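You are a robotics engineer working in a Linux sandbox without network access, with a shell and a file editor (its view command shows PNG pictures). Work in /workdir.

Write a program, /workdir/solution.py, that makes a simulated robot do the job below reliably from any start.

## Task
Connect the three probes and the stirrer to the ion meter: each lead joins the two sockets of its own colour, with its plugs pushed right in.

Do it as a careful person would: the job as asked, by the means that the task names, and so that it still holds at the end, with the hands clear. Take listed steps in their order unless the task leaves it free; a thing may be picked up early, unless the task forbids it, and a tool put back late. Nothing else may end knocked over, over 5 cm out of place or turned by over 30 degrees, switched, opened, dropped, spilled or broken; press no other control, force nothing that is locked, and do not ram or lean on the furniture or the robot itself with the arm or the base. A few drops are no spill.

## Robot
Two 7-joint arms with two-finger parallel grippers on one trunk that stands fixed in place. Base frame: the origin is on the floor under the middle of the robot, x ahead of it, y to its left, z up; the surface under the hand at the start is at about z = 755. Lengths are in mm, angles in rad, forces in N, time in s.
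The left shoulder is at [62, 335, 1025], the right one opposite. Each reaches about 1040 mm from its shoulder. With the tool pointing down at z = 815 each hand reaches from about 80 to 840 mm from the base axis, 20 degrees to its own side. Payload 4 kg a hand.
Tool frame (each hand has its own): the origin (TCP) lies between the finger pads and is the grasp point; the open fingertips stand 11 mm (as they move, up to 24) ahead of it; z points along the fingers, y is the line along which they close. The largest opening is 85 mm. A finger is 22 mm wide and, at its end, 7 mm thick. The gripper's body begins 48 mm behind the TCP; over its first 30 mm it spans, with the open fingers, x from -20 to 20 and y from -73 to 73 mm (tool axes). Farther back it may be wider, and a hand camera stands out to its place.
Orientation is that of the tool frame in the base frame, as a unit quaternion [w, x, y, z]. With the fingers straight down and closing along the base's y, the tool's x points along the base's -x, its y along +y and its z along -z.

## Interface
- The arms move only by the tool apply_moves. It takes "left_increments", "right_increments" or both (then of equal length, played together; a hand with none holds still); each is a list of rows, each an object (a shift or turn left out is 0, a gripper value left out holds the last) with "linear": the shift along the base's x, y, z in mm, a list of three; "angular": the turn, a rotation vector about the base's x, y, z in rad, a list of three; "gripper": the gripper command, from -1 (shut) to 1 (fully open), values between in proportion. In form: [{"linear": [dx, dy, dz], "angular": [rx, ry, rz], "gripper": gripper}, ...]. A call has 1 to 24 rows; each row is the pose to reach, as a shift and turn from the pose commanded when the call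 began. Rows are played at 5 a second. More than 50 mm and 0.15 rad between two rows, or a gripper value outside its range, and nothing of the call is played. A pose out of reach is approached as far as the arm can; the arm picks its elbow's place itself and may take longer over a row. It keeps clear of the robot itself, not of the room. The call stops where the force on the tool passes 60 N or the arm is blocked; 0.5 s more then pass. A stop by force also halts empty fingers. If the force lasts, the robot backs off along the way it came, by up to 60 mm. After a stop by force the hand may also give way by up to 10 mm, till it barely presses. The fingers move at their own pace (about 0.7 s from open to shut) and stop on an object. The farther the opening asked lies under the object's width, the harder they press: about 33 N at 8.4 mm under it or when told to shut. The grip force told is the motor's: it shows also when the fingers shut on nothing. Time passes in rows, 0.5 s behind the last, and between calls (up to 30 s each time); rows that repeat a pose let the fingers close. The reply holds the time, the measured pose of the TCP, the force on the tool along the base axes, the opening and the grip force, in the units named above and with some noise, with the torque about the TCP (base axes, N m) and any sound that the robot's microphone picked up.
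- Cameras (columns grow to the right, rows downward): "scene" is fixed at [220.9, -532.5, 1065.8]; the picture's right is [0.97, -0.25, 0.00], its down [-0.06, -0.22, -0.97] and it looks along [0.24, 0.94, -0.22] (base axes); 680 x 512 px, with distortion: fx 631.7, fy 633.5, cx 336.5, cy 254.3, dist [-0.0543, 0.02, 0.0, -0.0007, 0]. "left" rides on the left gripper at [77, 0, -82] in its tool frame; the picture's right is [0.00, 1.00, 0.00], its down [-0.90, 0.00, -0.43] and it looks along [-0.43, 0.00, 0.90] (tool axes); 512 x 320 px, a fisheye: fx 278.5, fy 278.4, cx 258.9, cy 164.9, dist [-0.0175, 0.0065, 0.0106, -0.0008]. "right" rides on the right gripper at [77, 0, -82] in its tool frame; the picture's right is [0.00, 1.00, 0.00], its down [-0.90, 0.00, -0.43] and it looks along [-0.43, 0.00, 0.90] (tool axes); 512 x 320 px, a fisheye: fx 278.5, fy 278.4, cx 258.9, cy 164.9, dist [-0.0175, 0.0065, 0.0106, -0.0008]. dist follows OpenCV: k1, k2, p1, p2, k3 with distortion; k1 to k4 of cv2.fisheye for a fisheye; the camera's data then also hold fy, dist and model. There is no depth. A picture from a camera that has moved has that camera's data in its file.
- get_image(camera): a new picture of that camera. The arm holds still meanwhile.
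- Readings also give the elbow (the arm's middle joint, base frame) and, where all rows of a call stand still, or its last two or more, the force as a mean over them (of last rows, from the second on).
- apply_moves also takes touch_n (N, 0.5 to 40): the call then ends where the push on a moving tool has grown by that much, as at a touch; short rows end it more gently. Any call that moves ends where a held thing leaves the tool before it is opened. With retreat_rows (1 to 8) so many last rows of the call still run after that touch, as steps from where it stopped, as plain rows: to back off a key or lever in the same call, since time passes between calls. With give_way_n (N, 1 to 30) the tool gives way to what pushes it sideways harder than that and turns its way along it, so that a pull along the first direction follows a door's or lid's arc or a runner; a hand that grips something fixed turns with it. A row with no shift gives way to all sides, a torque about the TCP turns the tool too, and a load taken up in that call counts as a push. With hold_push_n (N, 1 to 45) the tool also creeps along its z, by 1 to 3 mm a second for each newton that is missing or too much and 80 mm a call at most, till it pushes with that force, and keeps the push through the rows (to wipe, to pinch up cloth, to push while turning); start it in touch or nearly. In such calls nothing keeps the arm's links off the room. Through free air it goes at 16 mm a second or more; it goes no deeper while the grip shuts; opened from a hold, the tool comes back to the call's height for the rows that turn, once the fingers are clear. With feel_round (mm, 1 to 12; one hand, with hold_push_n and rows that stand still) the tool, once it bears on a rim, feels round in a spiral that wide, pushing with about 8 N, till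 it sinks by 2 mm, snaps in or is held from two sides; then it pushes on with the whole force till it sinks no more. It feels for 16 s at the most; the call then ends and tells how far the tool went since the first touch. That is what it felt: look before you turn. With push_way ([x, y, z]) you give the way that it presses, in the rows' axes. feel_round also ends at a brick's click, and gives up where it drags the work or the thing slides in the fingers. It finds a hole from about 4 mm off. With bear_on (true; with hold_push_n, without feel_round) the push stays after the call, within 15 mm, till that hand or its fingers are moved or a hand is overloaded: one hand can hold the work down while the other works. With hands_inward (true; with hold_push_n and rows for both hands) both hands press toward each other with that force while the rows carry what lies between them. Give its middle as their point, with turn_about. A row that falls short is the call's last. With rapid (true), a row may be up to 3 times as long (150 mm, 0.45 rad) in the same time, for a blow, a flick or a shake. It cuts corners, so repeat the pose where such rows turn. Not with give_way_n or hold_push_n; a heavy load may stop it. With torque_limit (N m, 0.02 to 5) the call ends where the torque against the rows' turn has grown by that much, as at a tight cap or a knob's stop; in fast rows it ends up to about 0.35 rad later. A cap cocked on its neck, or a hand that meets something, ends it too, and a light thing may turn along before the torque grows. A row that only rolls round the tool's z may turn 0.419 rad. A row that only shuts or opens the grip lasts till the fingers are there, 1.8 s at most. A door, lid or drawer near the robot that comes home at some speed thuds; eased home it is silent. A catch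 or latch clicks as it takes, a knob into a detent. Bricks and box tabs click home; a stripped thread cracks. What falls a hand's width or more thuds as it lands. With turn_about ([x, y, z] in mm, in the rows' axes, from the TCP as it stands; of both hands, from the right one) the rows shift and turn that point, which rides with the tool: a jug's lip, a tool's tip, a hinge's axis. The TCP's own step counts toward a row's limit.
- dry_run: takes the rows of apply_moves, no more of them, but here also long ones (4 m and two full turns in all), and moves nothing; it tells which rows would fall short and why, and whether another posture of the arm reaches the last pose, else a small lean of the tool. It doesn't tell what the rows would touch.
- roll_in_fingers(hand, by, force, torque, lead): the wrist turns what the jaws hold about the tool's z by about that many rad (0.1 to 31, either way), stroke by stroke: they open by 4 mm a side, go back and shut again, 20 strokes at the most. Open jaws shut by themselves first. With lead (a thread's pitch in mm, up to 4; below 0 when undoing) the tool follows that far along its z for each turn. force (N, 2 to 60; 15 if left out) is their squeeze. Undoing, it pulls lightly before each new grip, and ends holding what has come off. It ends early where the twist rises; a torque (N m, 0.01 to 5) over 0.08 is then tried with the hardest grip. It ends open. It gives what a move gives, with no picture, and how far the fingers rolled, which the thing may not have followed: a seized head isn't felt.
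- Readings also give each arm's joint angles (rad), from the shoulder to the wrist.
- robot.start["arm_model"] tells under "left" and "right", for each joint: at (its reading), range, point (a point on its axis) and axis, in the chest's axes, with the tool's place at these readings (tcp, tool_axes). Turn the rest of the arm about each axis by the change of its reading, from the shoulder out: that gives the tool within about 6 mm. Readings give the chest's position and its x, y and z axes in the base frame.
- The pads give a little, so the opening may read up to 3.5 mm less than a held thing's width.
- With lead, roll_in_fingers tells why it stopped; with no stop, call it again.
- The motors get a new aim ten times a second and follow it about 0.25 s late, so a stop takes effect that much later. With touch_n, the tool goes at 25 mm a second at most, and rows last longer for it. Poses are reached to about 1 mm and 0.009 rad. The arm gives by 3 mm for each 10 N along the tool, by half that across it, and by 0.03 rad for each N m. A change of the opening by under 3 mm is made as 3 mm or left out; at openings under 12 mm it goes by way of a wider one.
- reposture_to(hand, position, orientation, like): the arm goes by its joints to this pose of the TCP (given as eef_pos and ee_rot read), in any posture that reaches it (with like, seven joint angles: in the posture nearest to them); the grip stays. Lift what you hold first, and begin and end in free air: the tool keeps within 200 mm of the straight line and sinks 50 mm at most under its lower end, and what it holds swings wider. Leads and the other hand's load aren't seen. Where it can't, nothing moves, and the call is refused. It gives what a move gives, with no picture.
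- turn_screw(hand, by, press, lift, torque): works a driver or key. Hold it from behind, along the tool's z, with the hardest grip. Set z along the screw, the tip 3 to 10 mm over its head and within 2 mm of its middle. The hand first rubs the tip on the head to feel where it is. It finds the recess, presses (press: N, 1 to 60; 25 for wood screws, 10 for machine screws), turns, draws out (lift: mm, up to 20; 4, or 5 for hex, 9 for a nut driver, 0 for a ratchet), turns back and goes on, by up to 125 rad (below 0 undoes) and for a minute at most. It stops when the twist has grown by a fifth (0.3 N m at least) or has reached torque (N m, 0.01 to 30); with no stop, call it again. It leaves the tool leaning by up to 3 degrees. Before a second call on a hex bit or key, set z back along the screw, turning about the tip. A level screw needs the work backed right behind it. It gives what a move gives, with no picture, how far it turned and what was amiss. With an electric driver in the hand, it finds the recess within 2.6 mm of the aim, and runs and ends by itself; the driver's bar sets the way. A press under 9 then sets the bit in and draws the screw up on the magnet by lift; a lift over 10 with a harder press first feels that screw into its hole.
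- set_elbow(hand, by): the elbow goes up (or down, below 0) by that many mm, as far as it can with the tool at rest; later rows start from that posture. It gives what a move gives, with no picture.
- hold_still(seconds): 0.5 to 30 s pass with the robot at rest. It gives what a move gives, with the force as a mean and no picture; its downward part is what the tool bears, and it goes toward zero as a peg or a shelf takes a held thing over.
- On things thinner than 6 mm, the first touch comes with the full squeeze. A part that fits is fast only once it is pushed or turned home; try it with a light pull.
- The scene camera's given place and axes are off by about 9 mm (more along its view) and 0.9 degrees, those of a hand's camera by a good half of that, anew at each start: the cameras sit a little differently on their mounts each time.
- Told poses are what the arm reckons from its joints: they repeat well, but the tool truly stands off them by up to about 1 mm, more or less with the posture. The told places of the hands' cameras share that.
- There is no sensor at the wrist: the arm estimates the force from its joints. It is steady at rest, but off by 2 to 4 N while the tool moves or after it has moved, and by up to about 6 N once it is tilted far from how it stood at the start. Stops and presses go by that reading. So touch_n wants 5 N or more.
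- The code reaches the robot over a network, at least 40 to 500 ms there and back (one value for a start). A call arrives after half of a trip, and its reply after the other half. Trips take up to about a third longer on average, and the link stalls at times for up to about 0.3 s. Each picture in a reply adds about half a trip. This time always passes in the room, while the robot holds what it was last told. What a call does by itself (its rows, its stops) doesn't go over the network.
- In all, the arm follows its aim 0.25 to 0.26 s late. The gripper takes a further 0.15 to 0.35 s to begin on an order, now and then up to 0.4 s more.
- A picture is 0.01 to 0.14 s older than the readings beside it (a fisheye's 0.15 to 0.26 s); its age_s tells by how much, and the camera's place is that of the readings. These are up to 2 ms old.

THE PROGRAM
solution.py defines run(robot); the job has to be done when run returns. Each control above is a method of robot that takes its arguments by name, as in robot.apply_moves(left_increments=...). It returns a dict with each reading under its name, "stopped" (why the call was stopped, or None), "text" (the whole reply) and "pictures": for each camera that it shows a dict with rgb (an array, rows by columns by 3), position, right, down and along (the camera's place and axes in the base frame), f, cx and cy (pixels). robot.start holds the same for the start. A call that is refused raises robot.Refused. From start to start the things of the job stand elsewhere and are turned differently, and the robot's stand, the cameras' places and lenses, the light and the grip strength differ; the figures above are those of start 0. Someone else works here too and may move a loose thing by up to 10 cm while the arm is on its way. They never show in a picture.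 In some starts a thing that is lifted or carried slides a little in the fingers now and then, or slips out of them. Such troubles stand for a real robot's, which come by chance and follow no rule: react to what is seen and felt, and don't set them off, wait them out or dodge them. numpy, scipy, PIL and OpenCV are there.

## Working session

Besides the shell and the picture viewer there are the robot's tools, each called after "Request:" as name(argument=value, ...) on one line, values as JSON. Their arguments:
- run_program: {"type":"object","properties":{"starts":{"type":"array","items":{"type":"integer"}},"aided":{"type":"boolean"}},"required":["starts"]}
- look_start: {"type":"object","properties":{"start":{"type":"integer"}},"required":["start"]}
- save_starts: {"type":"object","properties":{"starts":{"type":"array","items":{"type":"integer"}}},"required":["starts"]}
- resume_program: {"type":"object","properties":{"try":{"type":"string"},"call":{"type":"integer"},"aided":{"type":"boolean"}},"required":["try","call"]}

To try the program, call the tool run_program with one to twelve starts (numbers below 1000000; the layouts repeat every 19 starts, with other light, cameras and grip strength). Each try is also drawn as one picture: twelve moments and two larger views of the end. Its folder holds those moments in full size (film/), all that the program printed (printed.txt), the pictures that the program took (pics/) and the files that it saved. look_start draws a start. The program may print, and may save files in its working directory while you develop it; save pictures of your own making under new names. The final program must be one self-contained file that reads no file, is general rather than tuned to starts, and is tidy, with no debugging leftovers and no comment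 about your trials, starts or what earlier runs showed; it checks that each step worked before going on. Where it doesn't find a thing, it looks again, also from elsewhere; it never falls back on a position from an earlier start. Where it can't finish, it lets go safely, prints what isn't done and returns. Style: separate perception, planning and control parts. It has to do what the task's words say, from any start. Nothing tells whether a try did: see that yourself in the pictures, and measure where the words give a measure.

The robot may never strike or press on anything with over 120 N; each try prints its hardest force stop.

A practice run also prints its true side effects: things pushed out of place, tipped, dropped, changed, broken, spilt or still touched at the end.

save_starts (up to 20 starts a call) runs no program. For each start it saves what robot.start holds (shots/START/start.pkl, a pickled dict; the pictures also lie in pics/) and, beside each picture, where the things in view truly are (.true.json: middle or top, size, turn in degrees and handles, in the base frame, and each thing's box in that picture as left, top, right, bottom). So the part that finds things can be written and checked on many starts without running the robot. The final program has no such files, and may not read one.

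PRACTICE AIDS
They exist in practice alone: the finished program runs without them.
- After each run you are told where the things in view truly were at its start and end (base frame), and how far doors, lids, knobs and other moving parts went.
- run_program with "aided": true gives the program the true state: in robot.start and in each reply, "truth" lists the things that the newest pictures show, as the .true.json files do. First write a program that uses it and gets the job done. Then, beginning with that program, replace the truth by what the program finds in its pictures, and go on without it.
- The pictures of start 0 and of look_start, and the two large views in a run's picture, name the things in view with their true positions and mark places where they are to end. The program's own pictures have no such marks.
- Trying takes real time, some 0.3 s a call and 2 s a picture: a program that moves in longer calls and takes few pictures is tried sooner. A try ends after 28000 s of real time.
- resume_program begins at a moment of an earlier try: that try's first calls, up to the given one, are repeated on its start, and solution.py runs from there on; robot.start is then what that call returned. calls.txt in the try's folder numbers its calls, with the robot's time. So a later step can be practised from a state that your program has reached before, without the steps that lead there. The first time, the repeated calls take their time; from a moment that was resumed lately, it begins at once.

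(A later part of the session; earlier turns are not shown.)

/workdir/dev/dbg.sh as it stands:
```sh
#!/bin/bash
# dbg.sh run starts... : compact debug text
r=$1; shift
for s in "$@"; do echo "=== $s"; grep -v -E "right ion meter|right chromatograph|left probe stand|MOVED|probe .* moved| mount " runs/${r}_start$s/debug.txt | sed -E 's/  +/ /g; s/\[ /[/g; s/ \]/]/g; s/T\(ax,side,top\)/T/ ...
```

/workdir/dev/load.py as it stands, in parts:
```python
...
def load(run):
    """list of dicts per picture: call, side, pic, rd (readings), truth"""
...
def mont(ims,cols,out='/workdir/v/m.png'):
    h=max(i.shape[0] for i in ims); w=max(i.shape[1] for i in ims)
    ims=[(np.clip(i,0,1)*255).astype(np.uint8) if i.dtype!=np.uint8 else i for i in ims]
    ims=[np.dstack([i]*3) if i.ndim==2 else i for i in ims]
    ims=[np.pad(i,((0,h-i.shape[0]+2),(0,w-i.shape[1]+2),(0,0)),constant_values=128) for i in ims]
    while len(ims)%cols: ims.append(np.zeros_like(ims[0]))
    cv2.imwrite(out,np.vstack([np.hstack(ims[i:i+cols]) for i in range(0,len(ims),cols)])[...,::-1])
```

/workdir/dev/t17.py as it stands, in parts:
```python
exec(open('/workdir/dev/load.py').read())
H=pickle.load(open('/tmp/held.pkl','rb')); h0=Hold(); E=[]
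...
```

View /workdir/v/m.png

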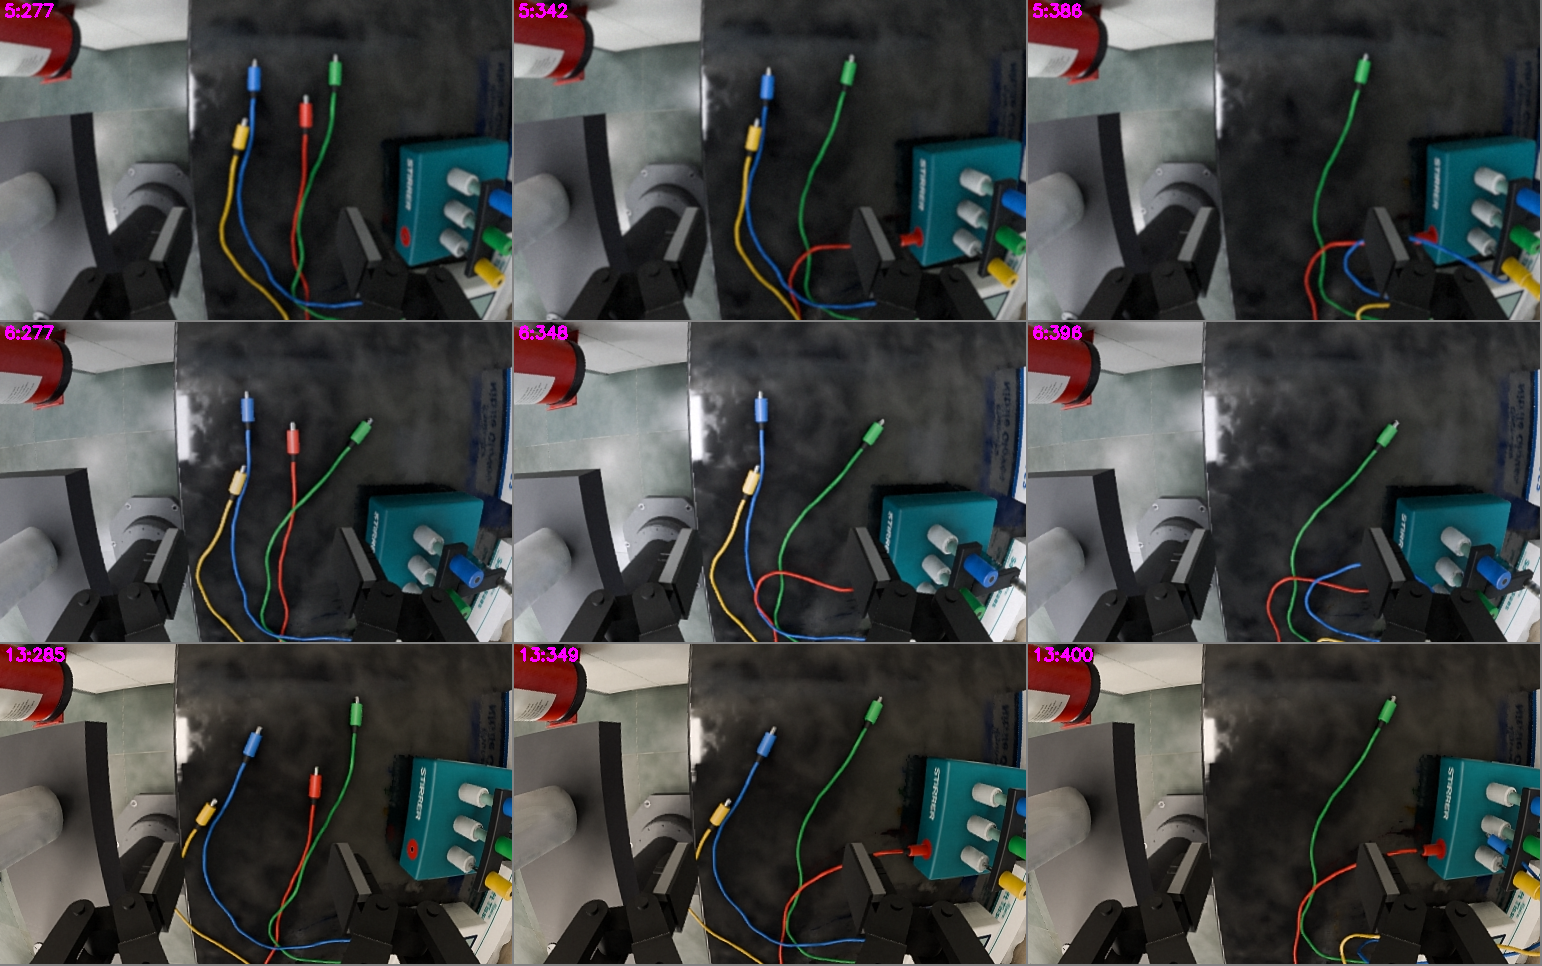

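```bash
cd /workdir && for s in 5 6 13; do W=150 dev/dbg.sh 020 $s | grep -A1 -E "pick left yellow" | cut -c1-150; done; python3 - <<'E'
exec(open('/workdir/dev/load.py').read())
ims=[]
for s,c in ((5,342),(6,348),(13,349)):
    pics,log=load(f'020_start{s}')
    L=[p for p in pics if p['side']=='left' and p['call']>c][:3]
    for p in L:
        im=p['pic']['rgb'][60:,90:430].copy(); cv2.putText(im,f"{s}:{p['call']}",(4,16),0,0.55,(255,0,255),2); ims.append(im)
mont(ims,3)
E
```

```text
[346] pick left yellow [415.8 425.4] 79 tilt/skew [25. 0.] 0.0 cost 12.0 T [416.0, 427.0, 761.0] -13.0 90
[352] height -0.2 opening 12.2 grip 35.2
[355] pick left yellow [426.6 451.9] 69 tilt/skew [25. 0.] 0.0 cost 12.0 T [426.0, 453.0, 761.0] 157.0 90
[364] height 0.3 opening 12.2 grip 31.6
[357] pick left yellow [340.1 339.6] 56 tilt/skew [50. 10.] 0.0 cost 12.0 T [340.0, 337.0, 761.0] -35.0 90
[366] height -0.2 opening 12.1 grip 36.1
```

View /workdir/v/m.png

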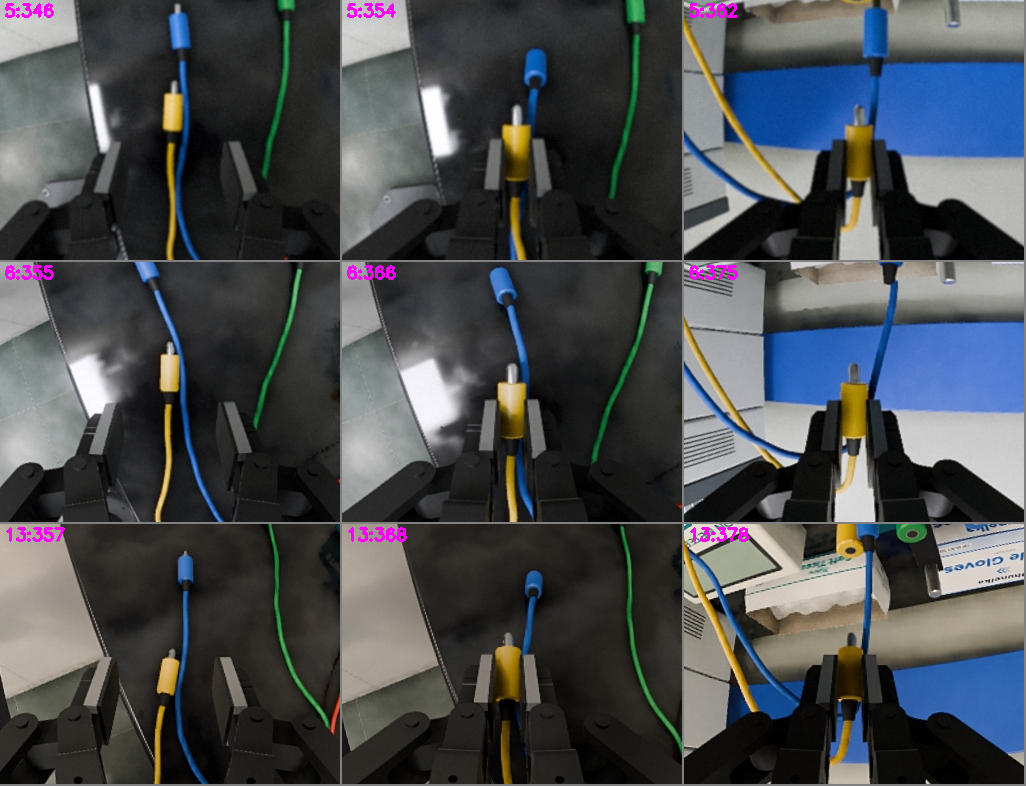

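```bash
cd /workdir; W=150 dev/dbg.sh 020 18 | grep -E "red|lay|not" | head -8;  W=150 dev/dbg.sh 020 8 | sed -n '/^\[3[3-9][0-9]\]/,$p' | grep -E "pick|lay|not|JAM|LOST|askew|caught|missed|no " | cut -c1-150 | head -24
```

```text
[68] red left [488. -114.5] -91 cost 4.2 -0.2
no plug to take for red
no plug to take for red
no plug to take for red
[408] pick left yellow [329.6 458.4] 70 tilt/skew [50. 10.] 0.0 cost 11.0 T [331.0, 461.0, 761.0] -20.0 90
[418] lay down at [366.9 405.3 779.2] 71
[449] pick left yellow [370.1 427.] 59 tilt/skew [38. 10.] -2.5 cost 10.7 T [371.0, 429.0, 761.0] 147.0 90
[460] lay down at [345.5 419.8 781.] 87
[490] pick right yellow [341. 444.8] 72 tilt/skew [38. -20.] 0.0 cost 8.1 T [341.0, 443.0, 762.0] 152.0 88
[498] lay down at [393.2 423.5 781.] 69
[524] pick left yellow [394.5 440.1] 58 tilt/skew [38. 10.] 0.0 cost 9.1 T [396.0, 442.0, 761.0] 147.0 90
[532] lay down at [325.4 357.6 781.] 87
[553] pick left yellow [321.8 380.9] 57 tilt/skew [50. 20.] 0.0 cost 13.0 T [322.0, 382.0, 761.0] 146.0 90
[564] lay down at [397.4 283. 779.2] 56
[587] pick left green [516. 440.2] -12 T [517.0, 443.0, 762.0] 74.0 84
[633] pick left blue [457.5 382.7] 85 tilt/skew [25. 0.] 2.5 cost 3.5 T [459.0, 384.0, 764.0] -7.0 78
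[680] no probe hole seen True
no plug to take for yellow
[707] no probe hole seen True
no plug to take for yellow
[734] no probe hole seen True
no plug to take for yellow
```

```bash
cd /workdir && wc -l src/* dev/debug.py && cat build.sh && cat src/0_head.py src/1_perception.py
```

```text
   55 src/0_head.py
  399 src/1_perception.py
  449 src/2_planning.py
  289 src/3_control.py
  364 src/4_task.py
   51 dev/debug.py
 1607 total
#!/bin/bash
# build.sh [extra dev files]: development build with the logging wrapper
cd /workdir; cat src/[0-4]_*.py "$@" dev/debug.py > solution.py
"""Connects three probes and a stirrer to an ion meter with four coloured leads.

Lengths are in mm, forces in N and angles in rad, all in the robot's base frame.
"""
from collections import Counter
from contextlib import contextmanager
from itertools import islice, product

import cv2
import numpy as np
from scipy.optimize import least_squares
from scipy.spatial.transform import Rotation

rad = np.radians
UP = np.array([0.0, 0.0, 1.0])
BENCH_Z = 755.0
COLOURS = ("blue", "green", "yellow", "red")

# A plug, from its tip: steel pin, coloured barrel, black sleeve, cord.
PIN_LENGTH = 9.0
BARREL_LENGTH = 26.5
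BARREL_RADIUS = 7.0
SLEEVE_LENGTH = 10.0
PLUG_REST_Z = BENCH_Z + 6.0
CORD_LENGTH = 450.0

# The hand camera's place in the tool frame.
CAMERA_AT = np.array([77.0, 0.0, -82.0])


def unit(v):
    v = np.asarray(v, float)
    return v / (np.linalg.norm(v) + 1e-12)


def heading(angle):
    return np.array([np.cos(angle), np.sin(angle), 0.0])


def bearing(v):
    return float(np.arctan2(v[1], v[0]))


def turn(vector):
    return cv2.Rodrigues(np.asarray(vector, float))[0]


def turn_between(start, end):
    return Rotation.from_matrix(end @ start.T).as_rotvec()


def ramp(value, low, high):
    return np.clip((value - low) / (high - low), 0.0, 1.0)


# ======================================================================
# Perception
# ======================================================================

HUES = {"red": (5, 22), "yellow": (46, 20), "green": (130, 34), "teal": (185, 22), "blue": (218, 22)}


class View:
    """One fisheye picture, with the correction of its camera's mount."""

    def __init__(self, picture, mount):
        u, _, vt = np.linalg.svd([picture["right"], picture["down"], picture["along"]])
        self.told_axes = u @ vt
        self.told_place = np.array(picture["position"], float)
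        self.focal = np.array([picture["f"], picture["fy"]])
        self.centre = np.array([picture["cx"], picture["cy"]])
        self.dist = np.array(picture["dist"], float)
        self.rgb = np.asarray(picture["rgb"], np.float32) / 255.0
        self.hsv = cv2.cvtColor(cv2.GaussianBlur(self.rgb, (0, 0), 0.7), cv2.COLOR_RGB2HSV)
        self.layers = {}
        self.set_mount(mount)

    def set_mount(self, mount):
        self.place = self.told_place + self.told_axes.T @ mount[:3]
        self.axes = turn(mount[3:]).T @ self.told_axes

    def project(self, points):
        q = (np.asarray(points, float) - self.place) @ self.axes.T
        r = np.hypot(q[..., 0], q[..., 1]) + 1e-9
        angle = np.minimum(np.arctan2(r, q[..., 2]), 1.5)
        bent = angle * np.polyval(np.r_[self.dist[::-1], 1.0], angle**2)
        return q[..., :2] * (bent / r)[..., None] * self.focal + self.centre

    def layer(self, name):
        """How well each pixel shows that colour, from 0 to 1."""
        if name not in self.layers:
            hue, saturation, value = cv2.split(self.hsv)
            if name == "value":
                layer = value
            elif name == "white":
                layer = ramp(value, 0.22, 0.38) * ramp(-saturation, -0.45, -0.3)
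            else:
                layer = ramp(self.chroma(name), 0.07, 0.15) * ramp(saturation, 0.2, 0.35)
            self.layers[name] = layer.astype(np.float32)
        return self.layers[name]

    def chroma(self, colour):
        """How much of that hue each pixel holds; gloss and blur leave this in proportion."""
        hue, saturation, value = cv2.split(self.hsv)
        middle, spread = HUES[colour]
        off = np.abs((hue - middle + 180) % 360 - 180)
        return ramp(spread - off, -4, 4) * ramp(saturation, 0.1, 0.18) * saturation * value

    def cover(self, instruments):
        """A picture that is 0 where the instruments stand, and 1 elsewhere."""
        clear = np.ones(self.rgb.shape[:2], np.float32)
        shares = np.linspace(0, 1, 12)[:, None, None, None]
        for corners in (corners for instrument in instruments for corners in instrument.corners(margin=3.0)):
            points = (corners[:, None] * shares + corners[None] * (1 - shares)).reshape(-1, 3)
            points = points[(points - self.place) @ self.axes[2] > 0.35 * np.linalg.norm(points - self.place, axis=1)]
            if len(points) > 2:
                cv2.fillConvexPoly(clear, cv2.convexHull(self.project(points).astype(np.int32)), 0.0)
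        return clear

    def sample(self, image, points, outside=0.0):
        """What an image holds at a two-dimensional array of points in the room."""
        pixels = self.project(points).astype(np.float32)
        return cv2.remap(image, pixels[..., 0], pixels[..., 1], cv2.INTER_LINEAR, borderValue=outside)


class Socket:
    def __init__(self, place, inward, radius):
        self.place = np.array(place, float)
        self.inward = np.array(inward, float)
        self.radius = radius
        self.upright = self.inward[2] < -0.5


class Instrument:
    """A rigid thing with sockets. Its own x runs from its front inward, z up from the bench."""

    def __init__(self, name, sockets, marks, boxes, keys=(), bare_spots=()):
        self.name, self.sockets, self.marks, self.boxes = name, sockets, marks, boxes
        self.keys, self.bare_spots = keys, bare_spots
        self.pose = None
        self.plugged = set()

    def to_room(self, points, pose=None):
        x, y, yaw = self.pose if pose is None else pose
        return np.asarray(points, float) @ turn(UP * yaw).T + [x, y, BENCH_Z]

    def to_own(self, points):
        x, y, yaw = self.pose
        return (np.asarray(points, float) - [x, y, BENCH_Z]) @ turn(UP * yaw)

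    def all_boxes(self, stub):
        """Its own boxes, and one of that length for each plug in it."""
        boxes = list(self.boxes)
        for colour in self.plugged:
            socket = self.sockets[colour]
            ends = socket.place, socket.place - socket.inward * stub
            across = BARREL_RADIUS * (1 - np.abs(socket.inward))
            boxes.append((np.min(ends, axis=0) - across, np.max(ends, axis=0) + across))
        return boxes

    def corners(self, margin):
        return [self.to_room([(x, y, z) for x in (low[0] - margin, high[0] + margin)
                              for y in (low[1] - margin, high[1] + margin) for z in (low[2], high[2])])
                for low, high in self.all_boxes(stub=BARREL_LENGTH)]

    def socket(self, colour):
        own = self.sockets[colour]
        return Socket(self.to_room(own.place), turn(UP * self.pose[2]) @ own.inward, own.radius)


def ion_meter():
    sockets = {c: Socket((0, 69 - 46 * i, 34), (1, 0, 0), 13.0) for i, c in enumerate(COLOURS)}
    marks = [(c, s.place + (0, side, 0)) for c, s in sockets.items() for side in (-8, 8)]
    body = [("white", (0, y, 34)) for y in (-92, -46, 0, 46, 92)]
    body += [("white", (8, y, 79)) for y in (-90, -30, 30, 90)]
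    keys = [np.array([27.5, y, 79.0]) for y in (69, 23, -23, -69)]
    bare_spots = [(160, y, 79) for y in (69, 46, 23, 0, -23, -46, -69)]
    return Instrument("ion meter", sockets, (marks, body), [((0, -105, 0), (172, 105, 79))], keys, bare_spots)


def probe_stand():
    sockets = {c: Socket((55, 40 - 40 * i, 165), (0, 0, -1), 8.8) for i, c in enumerate(COLOURS[:3])}
    marks = [(c, s.place - (0, 0, down)) for c, s in sockets.items() for down in (8, 24)]
    sockets["red"] = Socket((0, -40, 34), (1, 0, 0), 13.0)
    marks += [("red", (0, y, 34)) for y in (-48, -32)]
    body = [("teal", (0, y, 34)) for y in (-64, -16, 66)]
    body += [("teal", (14, y, 65)) for y in (-64, -20, 20, 64)]
    boxes = [((0, -75, 0), (162, 75, 65)), ((43, -56, 65), (67, 56, 165)), ((67, -12, 65), (152, 12, 130)),
             ((134, -6, 130), (146, 6, 162))]
    bare_spots = [(105, 0, 130), (125, 50, 65), (125, -50, 65)]
    return Instrument("probe stand", sockets, (marks, body), boxes, bare_spots=bare_spots)


def chromatograph():
    """The tall neighbour of the meter, known by the red switch near its front left corner."""
    switch = [("red", (-3, -25, z)) for z in (48, 54, 60)]
    front = [("white", (0, y, z)) for y, z in ((-7, 54), (-45, 54), (-25, 85), (-25, 24), (-70, 40), (-120, 40))]
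    boxes = [((-4, -420, 0), (480, 0, 700)), ((-44, -200, 215), (0, -30, 265))]
    return Instrument("chromatograph", {}, (switch, front), boxes)


def level_grid(low, high, z, step):
    """Points on a level plane: rows run along x, columns along y."""
    x, y = np.meshgrid(np.arange(low[0], high[0], step), np.arange(low[1], high[1], step), indexing="ij")
    return np.dstack([x, y, np.full(x.shape, float(z))])


def search_instrument(instrument, views, low, high, yaws, step=3.0):
    """The pose within the limits at which the marks match best, and how well (0 to 1)."""
    pad = int(150 / step)
    low, high = np.asarray(low, float), np.asarray(high, float)
    maps = {}
    for name, z in {(name, place[2]) for group in instrument.marks for name, place in group}:
        grid = level_grid(low - pad * step, high + pad * step, BENCH_Z + z, step)
        seen = np.max([view.sample(view.layer(name), grid) for view in views], axis=0)
        maps[name, z] = cv2.GaussianBlur(seen, (0, 0), 2.5 / step)
    rows, columns = np.array(grid.shape[:2]) - 2 * pad
    best_match, best_pose = -1.0, None
    for yaw in yaws:
        match = 1.0
        for group in instrument.marks:
            total = np.zeros((rows, columns), np.float32)
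            for name, place in group:
                i, j = pad + np.rint((turn(UP * yaw) @ place)[:2] / step).astype(int)
                total += maps[name, place[2]][i:i + rows, j:j + columns]
            match = match * total / len(group)
        cell = np.unravel_index(np.argmax(match), match.shape)
        if match[cell] > best_match:
            best_match, best_pose = float(match[cell]), np.r_[low + np.array(cell) * step, yaw]
    return best_pose, best_match


def follow_instrument(instrument, view):
    """Whether the view shows the instrument. If it stands elsewhere now, its pose is renewed."""
    place, yaw = instrument.pose[:2], instrument.pose[2]
    _, staying = search_instrument(instrument, [view], place - 6, place + 7, [yaw])
    if staying < 0.6:
        pose, match = search_instrument(instrument, [view], place - 135, place + 136, yaw + rad(np.arange(-45, 46, 3)))
        if match > max(0.65, 1.6 * staying):
            instrument.pose = pose
            return True
    return staying > 0.45


def socket_plane(socket, reach, step):
    """A square of points round a socket in the plane of its rim."""
    across = unit(np.cross(socket.inward, [0.0, 1.0, 0.0]))
    offsets = np.arange(-reach, reach + step / 2, step)
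    return socket.place + offsets[:, None, None] * across + offsets[None, :, None] * np.cross(socket.inward, across)


def ring_kernel(inner, outer, step):
    offsets = np.arange(-12, 12 + step / 2, step)
    radius = np.hypot(*np.meshgrid(offsets, offsets))
    kernel = ((radius >= inner) & (radius <= outer)).astype(np.float32)
    return kernel / kernel.sum()


def find_hole(view, socket, colour, reach):
    """The pixel of an empty socket's hole within reach of where it is expected, or None."""
    sight = socket.place - view.place
    if unit(sight) @ socket.inward < 0.2 or unit(sight) @ socket.inward / np.linalg.norm(sight) < 1 / 650:
        return None
    step = 0.4
    plane = socket_plane(socket, reach + 12, step)
    value, coloured = view.sample(view.layer("value"), plane), view.sample(view.layer(colour), plane)
    ring = ring_kernel(5.2, socket.radius - 2.0, step)
    around = cv2.filter2D(value, -1, ring)
    darkness = 1 - cv2.filter2D(value, -1, ring_kernel(0, 1.8, step)) / (around + 0.02)
    ringed = cv2.filter2D(coloured, -1, ring)
    match = (darkness * ramp(ringed, 0.7, 0.95))[30:-30, 30:-30]
    if match.max() < 0.22:
        return None
    cell = np.array(np.unravel_index(np.argmax(match), match.shape)) + 30
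    level = 0.88 * around[tuple(cell)]
    cells = np.moveaxis(np.indices(value.shape), 0, -1)
    for _ in range(3):
        weights = np.maximum(level - value, 0) * ramp(-np.linalg.norm(cells - cell, axis=2) * step, -5.2, -4.2)
        cell = np.tensordot(weights, cells, 2) / weights.sum()
    return view.project(plane[0, 0] + cell[0] * (plane[1, 0] - plane[0, 0]) + cell[1] * (plane[0, 1] - plane[0, 0]))


def shows_probe(view, socket, colour):
    """Whether a view from the side has a probe's coloured cap where it is expected."""
    return view.sample(view.layer(colour), socket.place + np.outer([6, 12, 18], socket.inward)[None]).mean() > 0.6


def find_key(view, instrument, place):
    """The pixel of the middle of one of the meter's keys, or None unless it shows whole."""
    middle = place
    for _ in range(4):
        patch = level_grid(middle[:2] - (14, 22), middle[:2] + (14.5, 22.5), place[2], 1.0)
        teal = cv2.morphologyEx(view.sample(view.layer("teal"), instrument.to_room(patch)), cv2.MORPH_CLOSE, disc(4))
        if teal.sum() < 300:
            return None
        middle = np.tensordot(teal, patch, 2) / teal.sum()
    return view.project(instrument.to_room(middle)) if 620 < teal.sum() < 880 else None


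class Sighting:
    """A named place on an instrument, the pixel at which a view shows it, and how sure that is in mm."""

    def __init__(self, view, name, place, pixel, spread):
        self.view, self.name, self.place, self.pixel, self.spread = view, name, place, pixel, spread

    def miss(self, instrument, pose, lift):
        """How far the line of sight passes the place on an instrument in that pose, in spreads."""
        place = instrument.to_room(self.place, pose) + UP * lift
        angles = (self.view.project(place) - self.pixel) / self.view.focal
        return angles * np.linalg.norm(place - self.view.place) / self.spread


def sightings(views, instrument, reach):
    """The empty sockets and the keys that the views show."""
    found = []
    for view in views:
        for colour, socket in instrument.sockets.items():
            if colour not in instrument.plugged:
                pixel = find_hole(view, instrument.socket(colour), colour, reach)
                found.append(Sighting(view, colour, socket.place, pixel, 0.3))
        for number, place in enumerate(instrument.keys if reach < 20 else ()):
            found.append(Sighting(view, number, place, find_key(view, instrument, place), 1.2))
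    return [sighting for sighting in found if sighting.pixel is not None]


def misses(seen, instrument, pose, lift):
    return np.concatenate([sighting.miss(instrument, pose, lift) for sighting in seen])


def calibrate(views, instrument):
    """Fits the camera's mount and the instrument's pose to the views. Gives the mount, or None."""
    unknowns = np.r_[np.zeros(7), instrument.pose]

    def errors(x):
        for view in views:
            view.set_mount(x[:6])
        return np.r_[misses(seen, instrument, x[7:], x[6]), x[:3] / 5, x[3:6] / 0.007, x[6] / 0.7]

    for reach in (35, 12):
        seen = sightings(views, instrument, reach)
        if len({id(sighting.view) for sighting in seen}) < 4:
            return None
        unknowns = least_squares(errors, unknowns, loss="soft_l1", x_scale="jac").x
        worst = np.percentile(np.abs(errors(unknowns)), 80)
        instrument.pose = unknowns[7:]
    return unknowns[:6] if worst < 3 else None


def refine_instrument(views, instrument, reach, trust):
    """Corrects the pose by the holes and keys in the views. Gives the names of those that were seen.

    Trust is how far off the pose is expected to be.
    """
    seen = sightings(views, instrument, reach)
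    if not seen:
        return set()
    spread = np.array([trust, trust, trust / 120])

    def errors(x):
        return np.r_[misses(seen, instrument, x[:3], x[3]), (x[:3] - instrument.pose) / spread, x[3] / 0.6]

    fit = least_squares(errors, np.r_[instrument.pose, 0.0], x_scale="jac")
    if np.abs(fit.fun[:-4]).max() > 7:
        return set()
    instrument.pose = fit.x[:3]
    return {sighting.name for sighting in seen}


class Plug:
    """A plug on the bench: the middle of its barrel and the bearing of its pin."""

    def __init__(self, colour, place, yaw):
        self.colour, self.place, self.yaw = colour, place, yaw

    @property
    def face(self):
        return self.place + heading(self.yaw) * BARREL_LENGTH / 2


class BenchMap:
    """The leads as one view shows them, laid out on the bench in cells of a millimetre."""

    def __init__(self, view, instruments):
        reach = 1.3 * (view.place[2] - PLUG_REST_Z)
        self.view, self.low = view, np.floor(view.place[:2] - reach)
        grid = level_grid(self.low, self.low + 2 * reach, PLUG_REST_Z, 1.0)
        steep = np.linalg.norm(grid[..., :2] - view.place[:2], axis=2) < reach
        clear = view.cover(instruments)
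        chroma = view.sample(np.dstack([view.chroma(c) * clear for c in COLOURS]), grid) * steep[..., None]
        self.solid = {}
        for colour, layer in zip(COLOURS, cv2.split(chroma)):
            peak = cv2.dilate(layer, disc(9))
            self.solid[colour] = ((layer > 0.42 * peak) & (peak > 0.13)).astype(np.uint8)

    def plugs(self, colour):
        solid = cv2.morphologyEx(self.solid[colour], cv2.MORPH_CLOSE, disc(2))
        count, labels = cv2.connectedComponents(cv2.morphologyEx(solid, cv2.MORPH_OPEN, disc(4)))
        found = [self.plug_from(colour, np.argwhere(labels == k)) for k in range(1, count)]
        return [plug for plug in found if plug is not None]

    def plug_from(self, colour, cells):
        """The plug whose barrel covers these cells, or None if they have another shape."""
        place = np.r_[self.low + cells.mean(axis=0), PLUG_REST_Z]
        stretch = BARREL_RADIUS * (place - self.view.place)[:2] / (self.view.place[2] - PLUG_REST_Z)
        variances, directions = np.linalg.eigh(np.cov(cells.T) - np.outer(stretch, stretch) / 3.5)
        width, length = np.sqrt(12 * np.maximum(variances, 0))
        if not (9 < width < 19 and 20 < length < 34):
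            return None
        axis = np.r_[directions[:, 1], 0.0]
        along, across = np.meshgrid(np.arange(-44.0, 45), np.arange(-9.0, 10), indexing="ij")
        strip = place + along[..., None] * axis + across[..., None] * np.cross(UP, axis)
        cord = self.view.sample(self.view.layer(colour), strip).max(axis=1)
        light = self.view.sample(self.view.layer("value"), strip)[:, 7:12].mean(axis=1)
        ahead, behind = light[61:66].mean(), light[23:28].mean()
        lean = (ahead - behind) / (ahead + behind + 0.05) + 0.5 * (cord[:14].mean() - cord[-14:].mean())
        if abs(lean) < 0.2:
            return None
        return Plug(colour, place, bearing(axis * np.sign(lean)))

    def cords_but(self, colour):
        """Points on the leads of the other colours."""
        cells = np.argwhere(np.any([self.solid[c] for c in COLOURS if c != colour], axis=0))
        return np.c_[cells + self.low, np.full(len(cells), PLUG_REST_Z)]


def disc(radius):
    return cv2.getStructuringElement(cv2.MORPH_ELLIPSE, (2 * radius + 1, 2 * radius + 1))


def measure_barrel(view, colour, face, axis):
    """How far a barrel's face lies beyond the given place along its axis; or None if it is not there.

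    Only the plug's own middle line counts, so the colour of what is behind it does not matter.
    """
    step = 0.25
    along, side = np.arange(-56, 26, step), np.arange(-1.5, 1.6, step)
    across = unit(np.cross(face - view.place, axis))
    strip = face + np.cross(across, axis) * 5.0 + along[:, None, None] * axis + side[:, None] * across
    chroma, value = (view.sample(layer, strip).mean(axis=1) for layer in (view.chroma(colour), view.layer("value")))
    coloured = ramp(chroma / (value + 0.08), 0.1, 0.3)
    sleeve, barrel, pin = (np.ones(int(length / step)) for length in (7, BARREL_LENGTH + 1.5, 6))
    match = np.correlate(coloured, np.r_[-sleeve, barrel, -pin]) / len(barrel)
    best = np.flatnonzero(match > match.max() - 0.006)
    return along[len(sleeve) + len(barrel)] + best.mean() * step if match.max() > 0.6 else None


def barrel_shift(view, colour, face, axis):
    """How far aside of the given line the front of a barrel shows, or None if its outline is unclear."""
    step = 0.25
    across = unit(np.cross(face - view.place, axis))
    along, side = np.arange(-4.5, -1.2, step), np.arange(-10, 10 + step / 2, step)
    band = np.median(view.sample(view.chroma(colour), face + along[:, None, None] * axis + side[:, None] * across), axis=0)
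    covered = np.clip(band / (np.median(band[np.abs(side) < 6]) + 1e-3) * 4 - 0.6, 0, 1)
    return covered @ side / covered.sum() * across if 11 < covered.sum() * step < 17.5 else None
```

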